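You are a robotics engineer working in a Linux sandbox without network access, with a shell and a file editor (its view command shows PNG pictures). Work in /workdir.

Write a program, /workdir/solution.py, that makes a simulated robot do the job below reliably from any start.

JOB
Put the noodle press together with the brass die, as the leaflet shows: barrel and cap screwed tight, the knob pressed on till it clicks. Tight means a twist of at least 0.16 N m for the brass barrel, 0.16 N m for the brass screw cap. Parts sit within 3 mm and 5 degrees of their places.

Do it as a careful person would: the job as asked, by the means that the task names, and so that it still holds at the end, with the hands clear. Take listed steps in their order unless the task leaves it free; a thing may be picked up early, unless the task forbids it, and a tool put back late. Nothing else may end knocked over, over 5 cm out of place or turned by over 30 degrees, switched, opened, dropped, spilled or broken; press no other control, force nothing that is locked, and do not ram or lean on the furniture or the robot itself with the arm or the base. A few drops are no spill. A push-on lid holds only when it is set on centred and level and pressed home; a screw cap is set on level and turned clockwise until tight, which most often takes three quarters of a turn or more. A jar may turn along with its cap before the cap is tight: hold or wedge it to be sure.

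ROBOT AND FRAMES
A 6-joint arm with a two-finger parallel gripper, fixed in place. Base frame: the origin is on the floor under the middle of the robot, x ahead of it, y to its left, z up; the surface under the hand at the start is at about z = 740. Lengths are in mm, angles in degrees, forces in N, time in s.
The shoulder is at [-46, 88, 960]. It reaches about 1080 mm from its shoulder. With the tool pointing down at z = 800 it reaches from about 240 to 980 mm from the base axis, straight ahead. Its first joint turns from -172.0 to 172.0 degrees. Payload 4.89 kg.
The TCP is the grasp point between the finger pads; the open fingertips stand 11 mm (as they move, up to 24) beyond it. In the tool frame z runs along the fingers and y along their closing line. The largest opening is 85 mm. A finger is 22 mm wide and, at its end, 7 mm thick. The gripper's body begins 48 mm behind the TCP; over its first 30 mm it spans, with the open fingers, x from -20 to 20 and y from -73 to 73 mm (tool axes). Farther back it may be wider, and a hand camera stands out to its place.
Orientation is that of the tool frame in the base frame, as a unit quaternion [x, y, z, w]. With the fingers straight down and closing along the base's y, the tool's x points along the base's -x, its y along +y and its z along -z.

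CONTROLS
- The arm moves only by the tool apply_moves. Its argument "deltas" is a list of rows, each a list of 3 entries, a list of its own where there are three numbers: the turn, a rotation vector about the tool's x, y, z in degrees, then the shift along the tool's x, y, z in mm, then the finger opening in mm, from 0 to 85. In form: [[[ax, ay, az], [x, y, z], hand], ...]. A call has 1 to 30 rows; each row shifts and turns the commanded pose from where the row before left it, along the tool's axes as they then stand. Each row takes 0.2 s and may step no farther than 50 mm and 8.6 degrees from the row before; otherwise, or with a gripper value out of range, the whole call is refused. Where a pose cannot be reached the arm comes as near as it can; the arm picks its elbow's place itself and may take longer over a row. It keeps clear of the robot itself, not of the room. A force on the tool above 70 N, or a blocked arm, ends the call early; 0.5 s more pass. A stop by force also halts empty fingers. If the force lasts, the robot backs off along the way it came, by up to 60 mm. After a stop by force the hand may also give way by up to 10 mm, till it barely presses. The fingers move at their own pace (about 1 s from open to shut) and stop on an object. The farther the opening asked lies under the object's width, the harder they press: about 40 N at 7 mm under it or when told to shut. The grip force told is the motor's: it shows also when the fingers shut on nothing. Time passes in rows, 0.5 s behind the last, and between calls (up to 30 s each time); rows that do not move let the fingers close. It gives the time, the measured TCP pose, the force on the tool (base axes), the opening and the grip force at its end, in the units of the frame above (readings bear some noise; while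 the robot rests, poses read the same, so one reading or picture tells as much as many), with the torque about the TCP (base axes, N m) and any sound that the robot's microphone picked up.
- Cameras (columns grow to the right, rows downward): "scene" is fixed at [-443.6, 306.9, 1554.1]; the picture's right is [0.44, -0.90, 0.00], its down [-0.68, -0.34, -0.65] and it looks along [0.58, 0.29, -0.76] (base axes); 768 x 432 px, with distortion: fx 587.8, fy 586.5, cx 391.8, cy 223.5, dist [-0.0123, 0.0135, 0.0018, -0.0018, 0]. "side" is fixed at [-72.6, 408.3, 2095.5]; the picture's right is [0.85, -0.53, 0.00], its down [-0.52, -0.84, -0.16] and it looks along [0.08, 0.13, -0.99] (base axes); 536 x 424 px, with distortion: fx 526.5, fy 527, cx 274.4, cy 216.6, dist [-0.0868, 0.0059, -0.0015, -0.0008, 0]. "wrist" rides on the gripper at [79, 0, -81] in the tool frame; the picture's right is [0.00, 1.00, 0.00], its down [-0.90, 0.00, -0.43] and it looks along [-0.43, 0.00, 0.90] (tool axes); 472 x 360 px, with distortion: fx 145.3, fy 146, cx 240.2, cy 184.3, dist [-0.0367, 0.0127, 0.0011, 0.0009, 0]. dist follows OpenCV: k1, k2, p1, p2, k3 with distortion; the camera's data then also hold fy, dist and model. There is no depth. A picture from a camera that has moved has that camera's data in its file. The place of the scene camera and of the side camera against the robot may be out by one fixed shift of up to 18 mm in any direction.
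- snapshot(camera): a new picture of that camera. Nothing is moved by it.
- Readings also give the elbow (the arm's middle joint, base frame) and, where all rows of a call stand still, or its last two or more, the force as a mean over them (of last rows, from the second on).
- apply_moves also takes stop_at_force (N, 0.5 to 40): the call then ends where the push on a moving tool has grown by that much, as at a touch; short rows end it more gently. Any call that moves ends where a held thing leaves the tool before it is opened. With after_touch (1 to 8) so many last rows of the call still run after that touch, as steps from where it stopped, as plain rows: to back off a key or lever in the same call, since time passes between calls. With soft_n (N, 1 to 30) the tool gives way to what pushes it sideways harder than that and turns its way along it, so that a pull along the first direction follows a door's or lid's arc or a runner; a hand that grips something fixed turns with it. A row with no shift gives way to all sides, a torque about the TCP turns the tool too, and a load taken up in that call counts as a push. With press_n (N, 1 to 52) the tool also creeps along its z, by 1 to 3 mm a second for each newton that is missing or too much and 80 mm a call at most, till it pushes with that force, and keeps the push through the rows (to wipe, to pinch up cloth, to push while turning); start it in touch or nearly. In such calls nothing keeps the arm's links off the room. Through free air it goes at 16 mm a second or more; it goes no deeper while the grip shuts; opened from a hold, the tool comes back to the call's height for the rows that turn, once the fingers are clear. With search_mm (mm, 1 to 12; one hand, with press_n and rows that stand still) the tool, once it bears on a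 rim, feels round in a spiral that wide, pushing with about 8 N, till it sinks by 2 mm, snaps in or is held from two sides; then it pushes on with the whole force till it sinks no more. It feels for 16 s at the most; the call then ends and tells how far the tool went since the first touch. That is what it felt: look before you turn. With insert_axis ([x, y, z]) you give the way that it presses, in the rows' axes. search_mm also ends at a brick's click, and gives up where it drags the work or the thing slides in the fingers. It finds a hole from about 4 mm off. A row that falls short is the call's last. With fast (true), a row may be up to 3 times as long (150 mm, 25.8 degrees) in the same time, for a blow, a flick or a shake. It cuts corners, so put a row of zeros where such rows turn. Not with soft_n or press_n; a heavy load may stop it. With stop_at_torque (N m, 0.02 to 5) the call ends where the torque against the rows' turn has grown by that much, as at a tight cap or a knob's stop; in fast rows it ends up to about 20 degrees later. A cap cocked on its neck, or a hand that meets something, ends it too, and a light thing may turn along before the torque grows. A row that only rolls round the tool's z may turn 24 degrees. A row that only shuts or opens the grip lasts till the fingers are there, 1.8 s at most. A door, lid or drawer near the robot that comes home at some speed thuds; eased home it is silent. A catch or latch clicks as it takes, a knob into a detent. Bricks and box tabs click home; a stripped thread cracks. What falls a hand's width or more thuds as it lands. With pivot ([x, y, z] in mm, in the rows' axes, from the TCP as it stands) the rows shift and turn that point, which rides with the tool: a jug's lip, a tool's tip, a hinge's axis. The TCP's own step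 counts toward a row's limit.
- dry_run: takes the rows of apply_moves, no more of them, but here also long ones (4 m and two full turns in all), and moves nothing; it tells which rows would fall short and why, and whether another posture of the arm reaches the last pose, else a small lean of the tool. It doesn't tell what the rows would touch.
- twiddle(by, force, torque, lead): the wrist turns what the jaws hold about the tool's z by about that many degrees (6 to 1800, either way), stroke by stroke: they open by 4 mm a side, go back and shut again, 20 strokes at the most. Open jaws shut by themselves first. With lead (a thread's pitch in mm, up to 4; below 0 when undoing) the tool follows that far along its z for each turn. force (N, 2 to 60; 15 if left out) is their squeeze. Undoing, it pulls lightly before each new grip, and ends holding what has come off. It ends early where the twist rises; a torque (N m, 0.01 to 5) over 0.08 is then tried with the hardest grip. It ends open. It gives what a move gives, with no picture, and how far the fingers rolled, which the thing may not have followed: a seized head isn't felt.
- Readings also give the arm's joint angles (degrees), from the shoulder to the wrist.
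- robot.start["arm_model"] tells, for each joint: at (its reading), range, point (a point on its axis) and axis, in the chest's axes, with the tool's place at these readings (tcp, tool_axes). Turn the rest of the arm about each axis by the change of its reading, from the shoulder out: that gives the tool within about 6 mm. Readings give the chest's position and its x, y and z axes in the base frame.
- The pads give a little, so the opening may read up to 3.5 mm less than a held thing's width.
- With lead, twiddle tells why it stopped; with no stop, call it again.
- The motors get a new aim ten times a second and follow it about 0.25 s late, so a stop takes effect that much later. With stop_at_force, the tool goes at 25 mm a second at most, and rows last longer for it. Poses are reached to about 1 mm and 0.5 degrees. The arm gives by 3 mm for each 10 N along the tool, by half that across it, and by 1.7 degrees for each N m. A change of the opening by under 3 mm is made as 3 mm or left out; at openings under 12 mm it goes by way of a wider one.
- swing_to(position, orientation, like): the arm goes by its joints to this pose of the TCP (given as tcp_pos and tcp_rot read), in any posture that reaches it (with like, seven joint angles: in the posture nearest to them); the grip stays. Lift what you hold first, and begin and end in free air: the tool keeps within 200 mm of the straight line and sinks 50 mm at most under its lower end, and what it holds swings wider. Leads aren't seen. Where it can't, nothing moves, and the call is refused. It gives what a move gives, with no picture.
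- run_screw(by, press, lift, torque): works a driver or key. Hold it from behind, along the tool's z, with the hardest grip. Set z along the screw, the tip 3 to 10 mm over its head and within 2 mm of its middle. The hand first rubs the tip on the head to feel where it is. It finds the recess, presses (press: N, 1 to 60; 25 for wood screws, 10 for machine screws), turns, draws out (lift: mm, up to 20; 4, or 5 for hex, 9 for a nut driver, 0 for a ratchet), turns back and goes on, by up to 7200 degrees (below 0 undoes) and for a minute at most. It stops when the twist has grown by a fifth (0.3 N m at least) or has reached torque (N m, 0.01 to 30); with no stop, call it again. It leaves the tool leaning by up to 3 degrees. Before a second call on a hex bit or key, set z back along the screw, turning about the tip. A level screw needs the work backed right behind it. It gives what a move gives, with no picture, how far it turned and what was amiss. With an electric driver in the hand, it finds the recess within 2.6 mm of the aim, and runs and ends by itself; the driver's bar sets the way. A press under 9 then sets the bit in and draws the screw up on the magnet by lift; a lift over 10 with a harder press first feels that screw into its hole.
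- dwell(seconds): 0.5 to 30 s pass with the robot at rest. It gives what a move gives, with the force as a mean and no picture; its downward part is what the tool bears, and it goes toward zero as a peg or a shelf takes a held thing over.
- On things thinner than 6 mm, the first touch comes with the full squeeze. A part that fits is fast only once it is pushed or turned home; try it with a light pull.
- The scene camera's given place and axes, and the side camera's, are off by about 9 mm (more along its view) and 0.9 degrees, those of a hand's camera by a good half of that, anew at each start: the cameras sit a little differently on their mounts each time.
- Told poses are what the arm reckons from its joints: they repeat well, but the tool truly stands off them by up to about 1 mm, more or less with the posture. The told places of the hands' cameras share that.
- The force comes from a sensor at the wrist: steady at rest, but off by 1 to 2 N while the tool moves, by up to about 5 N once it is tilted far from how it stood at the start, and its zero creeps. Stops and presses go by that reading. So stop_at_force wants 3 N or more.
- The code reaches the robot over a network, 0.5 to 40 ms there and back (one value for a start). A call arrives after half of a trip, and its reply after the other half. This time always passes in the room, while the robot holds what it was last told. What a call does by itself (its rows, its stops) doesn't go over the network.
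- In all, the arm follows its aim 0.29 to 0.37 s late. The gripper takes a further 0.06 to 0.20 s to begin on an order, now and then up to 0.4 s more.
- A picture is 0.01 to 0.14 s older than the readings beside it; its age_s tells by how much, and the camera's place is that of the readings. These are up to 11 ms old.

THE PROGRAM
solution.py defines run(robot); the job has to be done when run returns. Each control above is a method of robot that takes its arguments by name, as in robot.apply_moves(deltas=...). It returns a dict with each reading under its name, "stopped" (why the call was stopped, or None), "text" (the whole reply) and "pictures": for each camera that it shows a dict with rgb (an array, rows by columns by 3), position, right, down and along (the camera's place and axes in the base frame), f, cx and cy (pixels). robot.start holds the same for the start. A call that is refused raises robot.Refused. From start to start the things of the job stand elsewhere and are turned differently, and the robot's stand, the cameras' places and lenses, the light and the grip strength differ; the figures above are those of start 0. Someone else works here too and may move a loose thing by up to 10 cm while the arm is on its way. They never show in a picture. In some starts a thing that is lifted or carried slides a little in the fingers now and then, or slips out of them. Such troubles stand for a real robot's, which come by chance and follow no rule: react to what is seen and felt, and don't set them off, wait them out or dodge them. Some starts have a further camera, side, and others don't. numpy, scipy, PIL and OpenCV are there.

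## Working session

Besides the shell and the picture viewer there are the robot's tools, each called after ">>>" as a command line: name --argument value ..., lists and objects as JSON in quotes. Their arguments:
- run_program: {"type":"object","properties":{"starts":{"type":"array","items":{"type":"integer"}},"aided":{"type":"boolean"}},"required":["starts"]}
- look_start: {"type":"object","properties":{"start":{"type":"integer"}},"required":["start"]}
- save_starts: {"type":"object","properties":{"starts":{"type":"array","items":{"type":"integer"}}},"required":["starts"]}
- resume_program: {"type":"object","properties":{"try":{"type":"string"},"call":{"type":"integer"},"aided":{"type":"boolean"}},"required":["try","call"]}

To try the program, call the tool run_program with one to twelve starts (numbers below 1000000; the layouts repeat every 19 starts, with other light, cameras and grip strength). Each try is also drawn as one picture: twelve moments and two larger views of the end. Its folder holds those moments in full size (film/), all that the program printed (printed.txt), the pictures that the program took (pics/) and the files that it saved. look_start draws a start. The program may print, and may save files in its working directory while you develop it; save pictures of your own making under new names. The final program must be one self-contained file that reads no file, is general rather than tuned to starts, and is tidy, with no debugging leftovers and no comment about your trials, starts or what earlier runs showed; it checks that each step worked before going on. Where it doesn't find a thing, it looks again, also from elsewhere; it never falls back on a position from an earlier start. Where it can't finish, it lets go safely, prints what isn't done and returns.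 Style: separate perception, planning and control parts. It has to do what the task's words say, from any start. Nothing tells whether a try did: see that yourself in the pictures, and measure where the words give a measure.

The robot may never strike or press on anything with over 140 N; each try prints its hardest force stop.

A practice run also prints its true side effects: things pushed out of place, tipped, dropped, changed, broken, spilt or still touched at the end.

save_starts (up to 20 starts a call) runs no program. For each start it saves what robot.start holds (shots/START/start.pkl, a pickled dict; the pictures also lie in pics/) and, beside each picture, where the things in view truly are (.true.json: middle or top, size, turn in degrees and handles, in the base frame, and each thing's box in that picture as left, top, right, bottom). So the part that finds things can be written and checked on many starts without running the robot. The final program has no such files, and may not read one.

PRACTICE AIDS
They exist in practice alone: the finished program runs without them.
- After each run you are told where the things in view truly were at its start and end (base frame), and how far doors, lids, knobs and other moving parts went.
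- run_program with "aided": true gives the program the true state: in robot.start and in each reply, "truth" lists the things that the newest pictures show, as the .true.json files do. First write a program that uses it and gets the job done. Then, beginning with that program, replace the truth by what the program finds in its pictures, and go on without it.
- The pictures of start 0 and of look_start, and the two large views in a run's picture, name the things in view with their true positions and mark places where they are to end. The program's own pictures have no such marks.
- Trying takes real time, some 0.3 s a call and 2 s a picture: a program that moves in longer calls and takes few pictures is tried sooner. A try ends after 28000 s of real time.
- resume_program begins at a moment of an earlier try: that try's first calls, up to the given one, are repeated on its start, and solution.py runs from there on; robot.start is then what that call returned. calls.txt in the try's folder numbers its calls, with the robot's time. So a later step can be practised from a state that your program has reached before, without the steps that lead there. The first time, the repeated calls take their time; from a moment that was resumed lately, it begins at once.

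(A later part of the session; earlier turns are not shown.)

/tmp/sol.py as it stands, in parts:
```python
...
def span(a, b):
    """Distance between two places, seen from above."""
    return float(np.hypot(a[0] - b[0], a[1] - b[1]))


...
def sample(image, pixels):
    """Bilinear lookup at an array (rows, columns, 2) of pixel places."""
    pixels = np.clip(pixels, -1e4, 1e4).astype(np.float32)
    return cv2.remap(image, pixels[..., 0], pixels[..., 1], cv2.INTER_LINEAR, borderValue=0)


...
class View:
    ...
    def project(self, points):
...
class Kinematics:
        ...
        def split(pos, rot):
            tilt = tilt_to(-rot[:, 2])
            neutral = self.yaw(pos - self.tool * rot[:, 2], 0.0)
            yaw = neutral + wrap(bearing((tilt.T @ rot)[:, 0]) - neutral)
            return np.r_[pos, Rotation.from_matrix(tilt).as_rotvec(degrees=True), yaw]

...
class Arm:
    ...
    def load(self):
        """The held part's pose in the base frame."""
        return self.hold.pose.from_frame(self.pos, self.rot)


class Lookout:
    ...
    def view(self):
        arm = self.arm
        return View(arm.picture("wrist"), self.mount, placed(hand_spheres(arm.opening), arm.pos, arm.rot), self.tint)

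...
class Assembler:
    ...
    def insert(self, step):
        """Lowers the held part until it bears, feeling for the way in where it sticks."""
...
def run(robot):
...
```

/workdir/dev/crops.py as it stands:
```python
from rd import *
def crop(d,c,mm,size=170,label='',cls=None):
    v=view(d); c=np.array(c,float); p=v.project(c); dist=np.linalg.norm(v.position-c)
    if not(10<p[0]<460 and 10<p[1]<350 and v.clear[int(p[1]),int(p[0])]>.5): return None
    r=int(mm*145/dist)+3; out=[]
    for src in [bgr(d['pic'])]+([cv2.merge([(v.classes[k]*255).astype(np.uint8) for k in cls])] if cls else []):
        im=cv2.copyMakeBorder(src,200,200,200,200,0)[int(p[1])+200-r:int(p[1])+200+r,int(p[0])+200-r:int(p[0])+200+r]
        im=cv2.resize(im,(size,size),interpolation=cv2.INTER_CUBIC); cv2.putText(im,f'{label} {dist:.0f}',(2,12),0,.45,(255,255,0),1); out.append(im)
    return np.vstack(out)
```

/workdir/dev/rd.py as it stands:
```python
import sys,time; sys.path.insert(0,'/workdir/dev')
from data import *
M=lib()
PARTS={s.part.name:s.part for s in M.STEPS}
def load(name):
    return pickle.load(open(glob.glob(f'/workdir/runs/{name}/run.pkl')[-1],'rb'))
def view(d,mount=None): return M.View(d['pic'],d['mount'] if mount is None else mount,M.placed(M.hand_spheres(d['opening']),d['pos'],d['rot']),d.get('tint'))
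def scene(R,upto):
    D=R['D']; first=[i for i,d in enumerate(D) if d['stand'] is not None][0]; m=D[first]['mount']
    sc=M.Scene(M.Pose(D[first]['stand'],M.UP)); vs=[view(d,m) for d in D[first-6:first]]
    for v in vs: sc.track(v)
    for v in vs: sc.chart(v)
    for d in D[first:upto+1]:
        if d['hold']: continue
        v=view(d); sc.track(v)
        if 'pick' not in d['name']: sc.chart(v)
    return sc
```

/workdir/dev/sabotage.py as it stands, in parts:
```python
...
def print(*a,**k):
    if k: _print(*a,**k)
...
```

```bash
cd /workdir && sed -n '/451.5/,/877.5/p' runs/019_start39/log.txt | cut -c1-190 | grep -v twiddle; echo; sed -n 3,12p runs/019_start60/log.txt | cut -c1-220;  sed -n 3,12p runs/019_start57/log.txt | cut -c1-220
```

```text
 451.5 SABOTAGE let go
 465.0    # 201 apply_moves {'stop_at_force': 5.0} [-10.9, 756.8, 916.9] F [0.3, -0.3, 0.5] Tz 0.02 o 0.0 stopped in row 12: the force on the tool changed by as much  []
 466.8 press_home #202 p40 cap None 159.0
 466.8 assemble/check_seat #202 p40 TROUBLE Trouble the cap is not on the press
 471.0 search #206 p41 cap 180.0
 475.8 locate #209 p42 cap -90.0 [-96.9, 564.3, 0.0] 0.54 ([-96.0, 564.0, 747.0], 180, -16.0)
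 486.9 pick #216 p44 58.3 [-1.6, -0.0, 15.6] pitch -135.9 spin 0.2
 500.7    # 219 apply_moves {'stop_at_force': 4.0} [-106.6, 573.7, 778.9] F [-1.4, 0.1, 3.3] Tz -0.03 o 58.3 stopped in row 20: the force on the tool changed by as much  []
 504.2 set_down #221 p44 [-107.4, 574.0, 834.9] 0.0 [-88.5, 580.9, 381.4]
 513.0 locate #227 p46 cap -90.0 [-57.1, 594.4, 0.0] 0.64 ([-90.0, 580.0, 769.0], 90, -68.0)
 524.5 pick #234 p48 57.7 [-1.3, 0.0, 15.1] pitch -135.75 spin -11.1
 538.6    # 237 apply_moves {'stop_at_force': 4.0} [-67.7, 575.5, 778.2] F [-1.5, 0.2, 3.6] Tz -0.05 o 57.7 stopped in row 20: the force on the tool changed by as much  []
 542.1 set_down #239 p48 [-66.9, 575.0, 834.3] 0.0 [-48.5, 580.9, 377.5]
 548.2 locate #242 p49 cap 0.0 [-50.7, 580.6, 17.6] 1.0 ([-51.0, 581.0, 769.0], 90, 108.0)
 563.1 pick #249 p51 57.7 [0.6, -0.0, 11.7] pitch 46.02 spin -133.6
 573.5    # 252 apply_moves {'stop_at_force': 4.0} [-41.0, 586.7, 761.4] F [1.5, 0.6, -2.3] Tz -0.02 o 57.7 stopped in row 10: the force on the tool changed by as much  []
 576.5 set_down #254 p51 [-40.9, 586.8, 789.0] 90.0 [-48.5, 580.9, 397.5]
 582.5 locate #257 p52 cap 90.0 [-48.1, 581.1, 397.5] 1.0 ([-48.0, 582.0, 747.0], 0, -133.0)
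 592.6 pick #264 p54 58.0 [0.4, 0.0, 23.0] pitch -0.08 spin 0.0
 592.6    look_pose [-8.5, 780.9, 740.0] 973.0 [-1.9, 859.6, 1023.0] margin 22.0
 601.1 bring #269 p56 [-8.6, 781.1, 740.0] ([-8.0, 781.0, 781.0], 0, 3.0) held ([-9.0, 782.0, 955.0], 0, -136.0)
 604.9    # 270 apply_moves {'stop_at_force': 6.0} [-8.7, 782.1, 953.0] F [0.4, -0.3, -1.9] Tz 0.01 o 58.0 stopped in row 14: the force on the tool changed by as much  []
 622.1    # 271 apply_moves {'press_n': 8.0, 'search_mm': 4.0} [-8.7, 781.0, 949.2] F [-0.1, -1.0, 4.6] Tz 0.0 o 58.0  []
 623.5    # 272 apply_moves {'stop_at_force': 6.0} [-8.7, 781.5, 948.9] F [0.3, -0.6, -0.3] Tz -0.01 o 58.0 stopped in row 4: the force on the tool changed by as much a []
 640.7    # 273 apply_moves {'press_n': 8.0, 'search_mm': 4.0} [-13.1, 783.9, 948.9] F [-0.1, -1.2, 6.4] Tz 0.0 o 58.0  []
 642.0    # 274 apply_moves {'stop_at_force': 6.0} [-12.9, 783.9, 948.4] F [0.2, -0.2, -1.0] Tz 0.0 o 58.0 stopped in row 4: the force on the tool changed by as much a []
 642.0 assemble/insert #274 p56 TROUBLE Trouble the cap does not go in
 655.3    # 281 apply_moves {'stop_at_force': 4.0} [-88.0, 621.4, 776.5] F [0.2, -0.1, -0.9] Tz 0.02 o 58.0 stopped in row 10: the force on the tool changed by as much  []
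 657.6 set_down #283 p56 [-88.1, 621.4, 789.2] 90.0 [-88.6, 621.1, 461.3]
 661.5 locate #286 p57 cap 90.0 [-89.3, 629.7, 0.0] 1.0 ([-89.0, 630.0, 747.0], 0, -121.0)
 671.8 pick #293 p59 58.3 [-0.4, -0.0, 24.4] pitch 0.24 spin 0.0
 671.8    look_pose [-8.6, 781.1, 740.0] 974.4 [-1.9, 859.8, 1024.4] margin 22.0
 680.0 bring #298 p61 [-8.6, 780.9, 740.0] ([-8.0, 781.0, 781.0], 0, 3.0) held ([-9.0, 782.0, 955.0], 0, -127.0)
 683.9    # 299 apply_moves {'stop_at_force': 6.0} [-8.3, 780.5, 954.2] F [0.7, -0.7, 0.0] Tz 0.01 o 58.3 stopped in row 14: the force on the tool changed by as much  []
 701.1    # 300 apply_moves {'press_n': 8.0, 'search_mm': 4.0} [-9.0, 780.7, 952.7] F [0.4, -1.3, 5.1] Tz 0.02 o 58.3  []
 703.0    # 301 apply_moves {'stop_at_force': 6.0} [-9.0, 780.7, 946.2] F [0.5, 0.1, -0.2] Tz 0.02 o 58.3 stopped in row 7: the force on the tool changed by as much a []
 720.2    # 302 apply_moves {'press_n': 8.0, 'search_mm': 4.0} [-8.8, 781.1, 946.1] F [0.6, -1.0, 5.1] Tz 0.0 o 58.3  []
 721.5    # 303 apply_moves {'stop_at_force': 6.0} [-8.4, 781.3, 945.2] F [0.3, 0.0, -2.0] Tz 0.01 o 58.3 stopped in row 4: the force on the tool changed by as much a []
 721.5 assemble/insert #303 p61 TROUBLE Trouble the cap does not go in
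 734.3    # 310 apply_moves {'stop_at_force': 4.0} [-8.6, 580.6, 782.1] F [0.3, 0.0, -0.7] Tz 0.02 o 58.3 stopped in row 7: the force on the tool changed by as much a []
 736.6 set_down #312 p61 [-8.7, 580.7, 789.1] 90.0 [-8.6, 580.9, 453.5]
 740.5 locate #315 p62 cap 90.0 [-11.0, 600.8, 0.0] 1.0 ([-11.0, 601.0, 747.0], 0, -118.0)
 750.5 pick #322 p64 58.0 [0.7, 0.0, 24.1] pitch -0.09 spin -0.2
 750.5    look_pose [-8.6, 780.9, 740.0] 974.1 [-1.9, 859.6, 1024.1] margin 22.0
 758.7 bring #327 p66 [-8.6, 780.7, 740.0] ([-8.0, 781.0, 781.0], 0, 3.0) held ([-9.0, 781.0, 955.0], 0, -117.0)
 762.6    # 328 apply_moves {'stop_at_force': 6.0} [-9.1, 781.5, 952.4] F [0.5, -0.6, 0.1] Tz 0.01 o 58.0 stopped in row 14: the force on the tool changed by as much  []
 768.5    # 329 apply_moves {'press_n': 8.0, 'search_mm': 4.0} [-7.9, 780.5, 913.9] F [0.7, 0.0, -0.3] Tz 0.0 o 58.0 stopped in row 10: it sank and bears again, or is held from  []
 770.0    # 330 apply_moves {'stop_at_force': 6.0} [-7.9, 780.5, 913.9] F [0.5, 0.1, -0.3] Tz 0.01 o 58.0 stopped in row 3: the force on the tool changed by as much a []
 770.0 insert #330 p66 149.8 [-7.9, 780.5, 913.9]
 875.6    # 338 apply_moves {'stop_at_force': 5.0} [-11.0, 756.7, 923.2] F [0.5, -0.1, 0.2] Tz 0.0 o 0.0 stopped in row 8: the force on the tool changed by as much a []
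 877.5 press_home #339 p66 cap 158.8 159.0

  43.6 locate #21 p10 brass die 90.0 [620.5, 254.1, 0.0] 0.98 ([621.0, 255.0, 745.0], 0, 171.0)
  53.5 pick #28 p12 44.0 [0.1, 0.0, 26.3] pitch 0.18 spin -0.1
  62.6 bring #33 p14 [823.4, 182.2, 740.0] ([823.0, 182.0, 781.0], 0, -2.0) held ([825.0, 183.0, 838.0], 0, 159.0)
  64.9    # 34 apply_moves {'stop_at_force': 5.0} [824.4, 182.9, 856.0] F [-0.1, 0.8, 1.7] Tz 0.01 o 31.3 stopped in row 4: the held thing left the tool; the commande []
  64.9 assemble/insert #34 p14 TROUBLE Trouble the brass die slipped out of the fingers
  71.2    # 39 apply_moves {'stop_at_force': 5.0} [823.6, 181.9, 854.4] F [-0.6, 0.7, 0.5] Tz 0.0 o 0.0 stopped in row 6: the force on the tool changed by as much a []
  73.8    # 40 apply_moves {'press_n': 15.0} [823.7, 182.0, 854.0] F [-3.3, 0.2, 14.9] Tz 0.03 o 0.0  []
  76.2    # 42 apply_moves {'stop_at_force': 5.0} [823.7, 182.0, 854.2] F [0.0, 0.4, 0.8] Tz 0.01 o 0.0 stopped in row 4: the force on the tool changed by as much a []
  77.3 press_home #43 p14 brass die 89.8 88.0
  81.8 locate #47 p15 barrel 90.0 [699.4, 245.0, 0.0] 1.0 ([699.0, 245.0, 777.0], 0, -15.0)
  47.1 locate #21 p10 brass die 90.0 [-110.8, 537.2, 0.0] 0.98 ([-111.0, 538.0, 745.0], 0, 77.0)
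  57.5 pick #28 p12 43.9 [0.4, 0.0, 26.8] pitch 0.24 spin -0.4
  65.9 bring #33 p14 [8.6, 659.1, 740.0] ([8.0, 659.0, 781.0], 0, 98.0) held ([9.0, 661.0, 841.0], 0, 66.0)
  69.5    # 34 apply_moves {'stop_at_force': 5.0} [8.9, 659.7, 848.2] F [0.1, 0.0, -0.9] Tz 0.0 o 43.9 stopped in row 11: the force on the tool changed by as much  []
  78.9    # 35 apply_moves {'press_n': 8.0, 'search_mm': 4.0} [7.5, 658.4, 845.4] F [1.8, -0.4, 0.1] Tz 0.01 o 43.9 stopped in row 10: it sank and bears again, or is held from  []
  80.3    # 36 apply_moves {'stop_at_force': 5.0} [7.6, 658.4, 845.4] F [0.4, 0.1, 0.2] Tz 0.01 o 43.9 stopped in row 3: the force on the tool changed by as much a []
  80.3 insert #36 p14 78.6 [7.6, 658.4, 845.4]
  91.1    # 42 apply_moves {'stop_at_force': 5.0} [8.7, 659.3, 852.0] F [0.2, 0.8, 1.3] Tz 0.01 o 0.0 stopped in row 9: the force on the tool changed by as much a []
  93.8    # 43 apply_moves {'press_n': 15.0} [8.7, 659.3, 851.8] F [-0.5, -2.8, 16.2] Tz 0.01 o 0.0  []
  96.1    # 45 apply_moves {'stop_at_force': 5.0} [8.7, 659.3, 852.0] F [0.2, 0.6, 1.6] Tz 0.01 o 0.0 stopped in row 4: the force on the tool changed by as much a []
```

```bash
cd /workdir && python3 - <<'EOF'
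import sys; sys.path.insert(0,'dev')
from crops import *
R=load('019_start39'); D=R['D']
ims=[]
for i in (39,40,55,56,60,61,65,66,70):
    t=D[i]['truth']; print(i,D[i]['name'],t['plunger']['centre'],t['plunger']['tilt'],t['press stand']['centre'],t['brass screw cap']['centre'],t['brass screw cap']['tilt'],D[i]['pos'])
    c=crop(D[i],[-8,781,920],60,300,str(i))
    if c is not None: ims.append(c)
print(len(ims)); 
while len(ims)%4: ims.append(ims[0]*0)
cv2.imwrite('v/a.png',np.vstack([np.hstack(ims[k:k+4]) for k in range(0,len(ims),4)]))
print(D[40]['truth']['plunger'])
EOF
```

```text
39 assemble/bring [-8.0, 781.0, 882.0] 0 [-8.0, 781.0, 781.0] [-2.0, 860.0, 1006.0] 1 [  -1.7  859.5 1023.5]
40 assemble/bring [-8.0, 781.0, 882.0] 0 [-8.0, 781.0, 781.0] [-8.0, 782.0, 955.0] 0 [ -8.  781.2 971.5]
55 assemble/bring [-6.0, 787.0, 884.0] 7 [-8.0, 781.0, 781.0] [-2.0, 860.0, 1006.0] 0 [  -1.6  859.4 1022.1]
56 assemble/bring [-6.0, 787.0, 884.0] 7 [-8.0, 781.0, 781.0] [-9.0, 782.0, 955.0] 0 [ -8.2 781.9 971.3]
60 assemble/bring [-9.0, 787.0, 884.0] 6 [-8.0, 781.0, 781.0] [-2.0, 860.0, 1007.0] 0 [  -1.9  859.9 1024.3]
61 assemble/bring [-9.0, 787.0, 884.0] 6 [-8.0, 781.0, 781.0] [-9.0, 782.0, 955.0] 0 [ -8.6 781.2 973. ]
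65 assemble/bring [-8.0, 784.0, 883.0] 2 [-8.0, 781.0, 781.0] [-1.0, 860.0, 1007.0] 0 [-8.0000e-01  8.5980e+02  1.0239e+03]
66 assemble/bring [-8.0, 784.0, 883.0] 2 [-8.0, 781.0, 781.0] [-9.0, 781.0, 955.0] 0 [ -9.  781.2 971.7]
70 assemble/bring [-8.0, 781.0, 882.0] 0 [-8.0, 781.0, 781.0] [-8.0, 781.0, 892.0] 0 [ -2.  859.1 980.4]
9
{'name': 'plunger', 'centre': [-8.0, 781.0, 882.0], 'size': [44.0, 44.0, 108.0], 'yaw': 2.0, 'tilt': 0, 'foot_top_z': [828.0, 936.0]}
```

View /workdir/v/a.png

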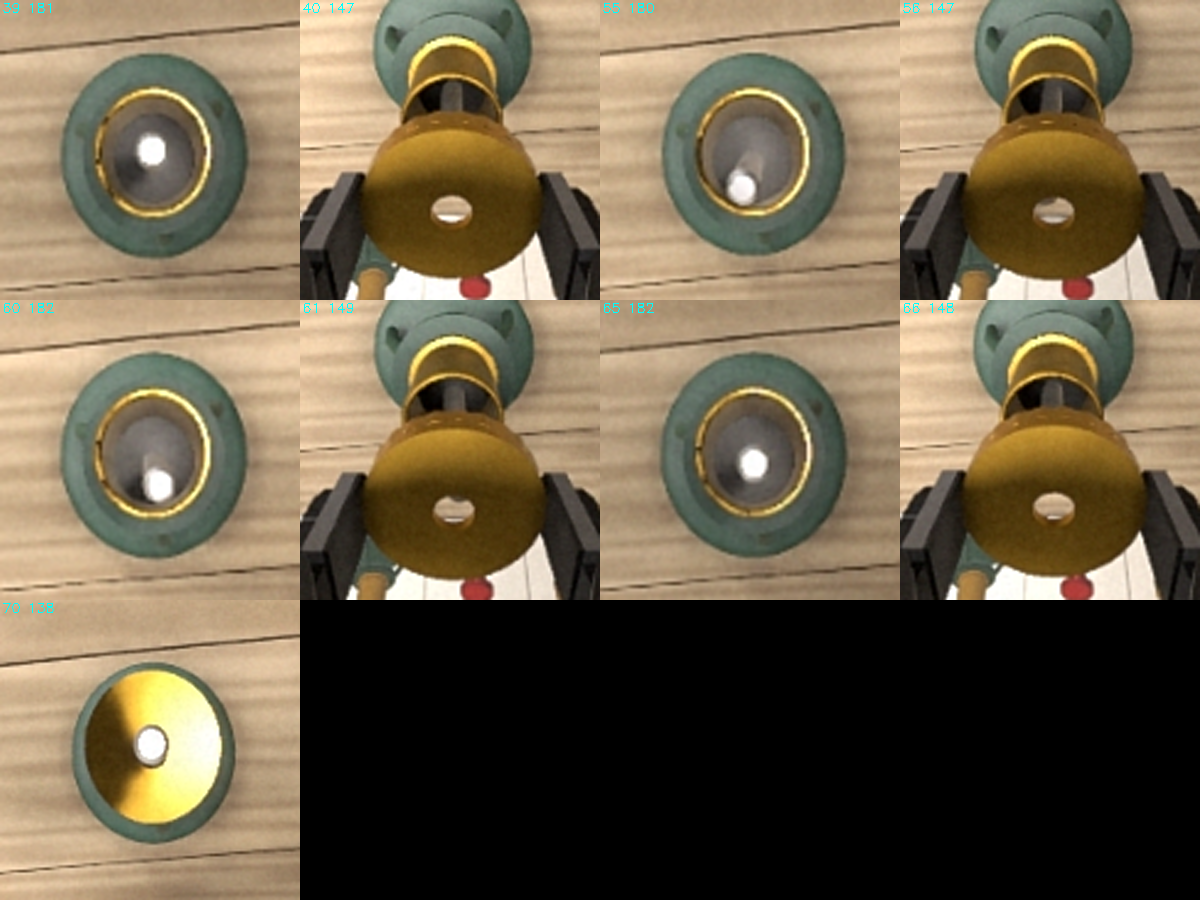

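```bash
cd /workdir && cat > dev/tip.py <<'EOF'
from crops import *
from scipy import ndimage
ims=[]
for f in sorted(glob.glob('/workdir/runs/01[1-9]_*/run.pkl')):
    name=f.split('/')[-2]; R=load(name)
    for i,d in enumerate(R['D']):
        if d['hold'] and d['hold'][0]=='cap' and 'bring' in d['name'] and d['stand'] is not None:
            v=view(d); st=np.array(d['truth']['press stand']['centre'])
            if M.span(v.position,st)>30: continue
            x,y=np.mgrid[-24:24.1:.5,-24:24.1:.5]
            grid=np.dstack([x,y,0*x])+[d['stand'][0],d['stand'][1],935.5]
            light=M.sample(v.rgb.min(axis=2),v.project(grid))
            spot=ndimage.gaussian_filter(light,6)-ndimage.gaussian_filter(light,12)
            spot[np.hypot(x,y)>15]=-99
            k=np.unravel_index(spot.argmax(),spot.shape); t=d['truth']['plunger']
            print(name,i,'tip',x[k],y[k],round(spot[k]),'true',2*(np.array(t['centre'][:2])-st[:2]),t['tilt'],round(v.position[2]))
            ims.append(crop(d,[st[0],st[1],935],35,140,name[-2:]))
while len(ims)%10: ims.append(ims[0]*0)
cv2.imwrite('/workdir/v/a.png',np.vstack([np.hstack(ims[k:k+10]) for k in range(0,len(ims),10)]))
EOF
cd dev && python3 tip.py
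```

```text
012_start3 29 tip 0.0 0.5 61 true [2. 0.] 0 1108
012_start31 30 tip -0.5 0.0 77 true [0. 0.] 0 1093
013_start29 39 tip 0.0 0.0 78 true [0. 0.] 0 1099
013_start38 42 tip 0.5 -0.5 70 true [0. 0.] 0 1093
013_start39 33 tip 0.5 0.0 74 true [0. 0.] 0 1102
013_start40 32 tip 0.0 0.0 60 true [0. 0.] 0 1100
013_start42 33 tip -0.5 0.0 78 true [0. 0.] 0 1101
013_start43 33 tip -1.0 0.5 68 true [0. 0.] 0 1096
013_start44 30 tip 0.0 0.0 72 true [2. 0.] 0 1096
013_start45 30 tip 0.0 0.0 72 true [0. 0.] 0 1104
013_start47 49 tip 0.5 0.0 73 true [0. 0.] 0 1095
019_start39 39 tip 0.5 0.0 76 true [0. 0.] 0 1101
019_start39 55 tip 5.0 11.5 65 true [ 4. 12.] 7 1100
019_start39 60 tip -1.0 10.5 72 true [-2. 12.] 6 1102
019_start39 65 tip 1.0 4.0 76 true [0. 6.] 2 1102
019_start43 39 tip 0.0 0.0 65 true [0. 0.] 0 1096
019_start51 53 tip 0.5 0.0 77 true [0. 0.] 0 1101
019_start55 47 tip -1.0 -0.5 77 true [0. 0.] 0 1106
019_start56 34 tip 0.0 0.0 69 true [0. 2.] 0 1099
019_start57 39 tip 0.5 -0.5 74 true [0. 0.] 0 1102
019_start59 31 tip 0.5 -0.5 64 true [0. 0.] 0 1105
019_start60 29 tip 0.0 0.5 62 true [0. 0.] 0 1100
019_start63 42 tip 0.0 0.0 74 true [0. 0.] 0 1099
019_start64 31 tip 0.0 0.0 80 true [2. 2.] 0 1111
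```

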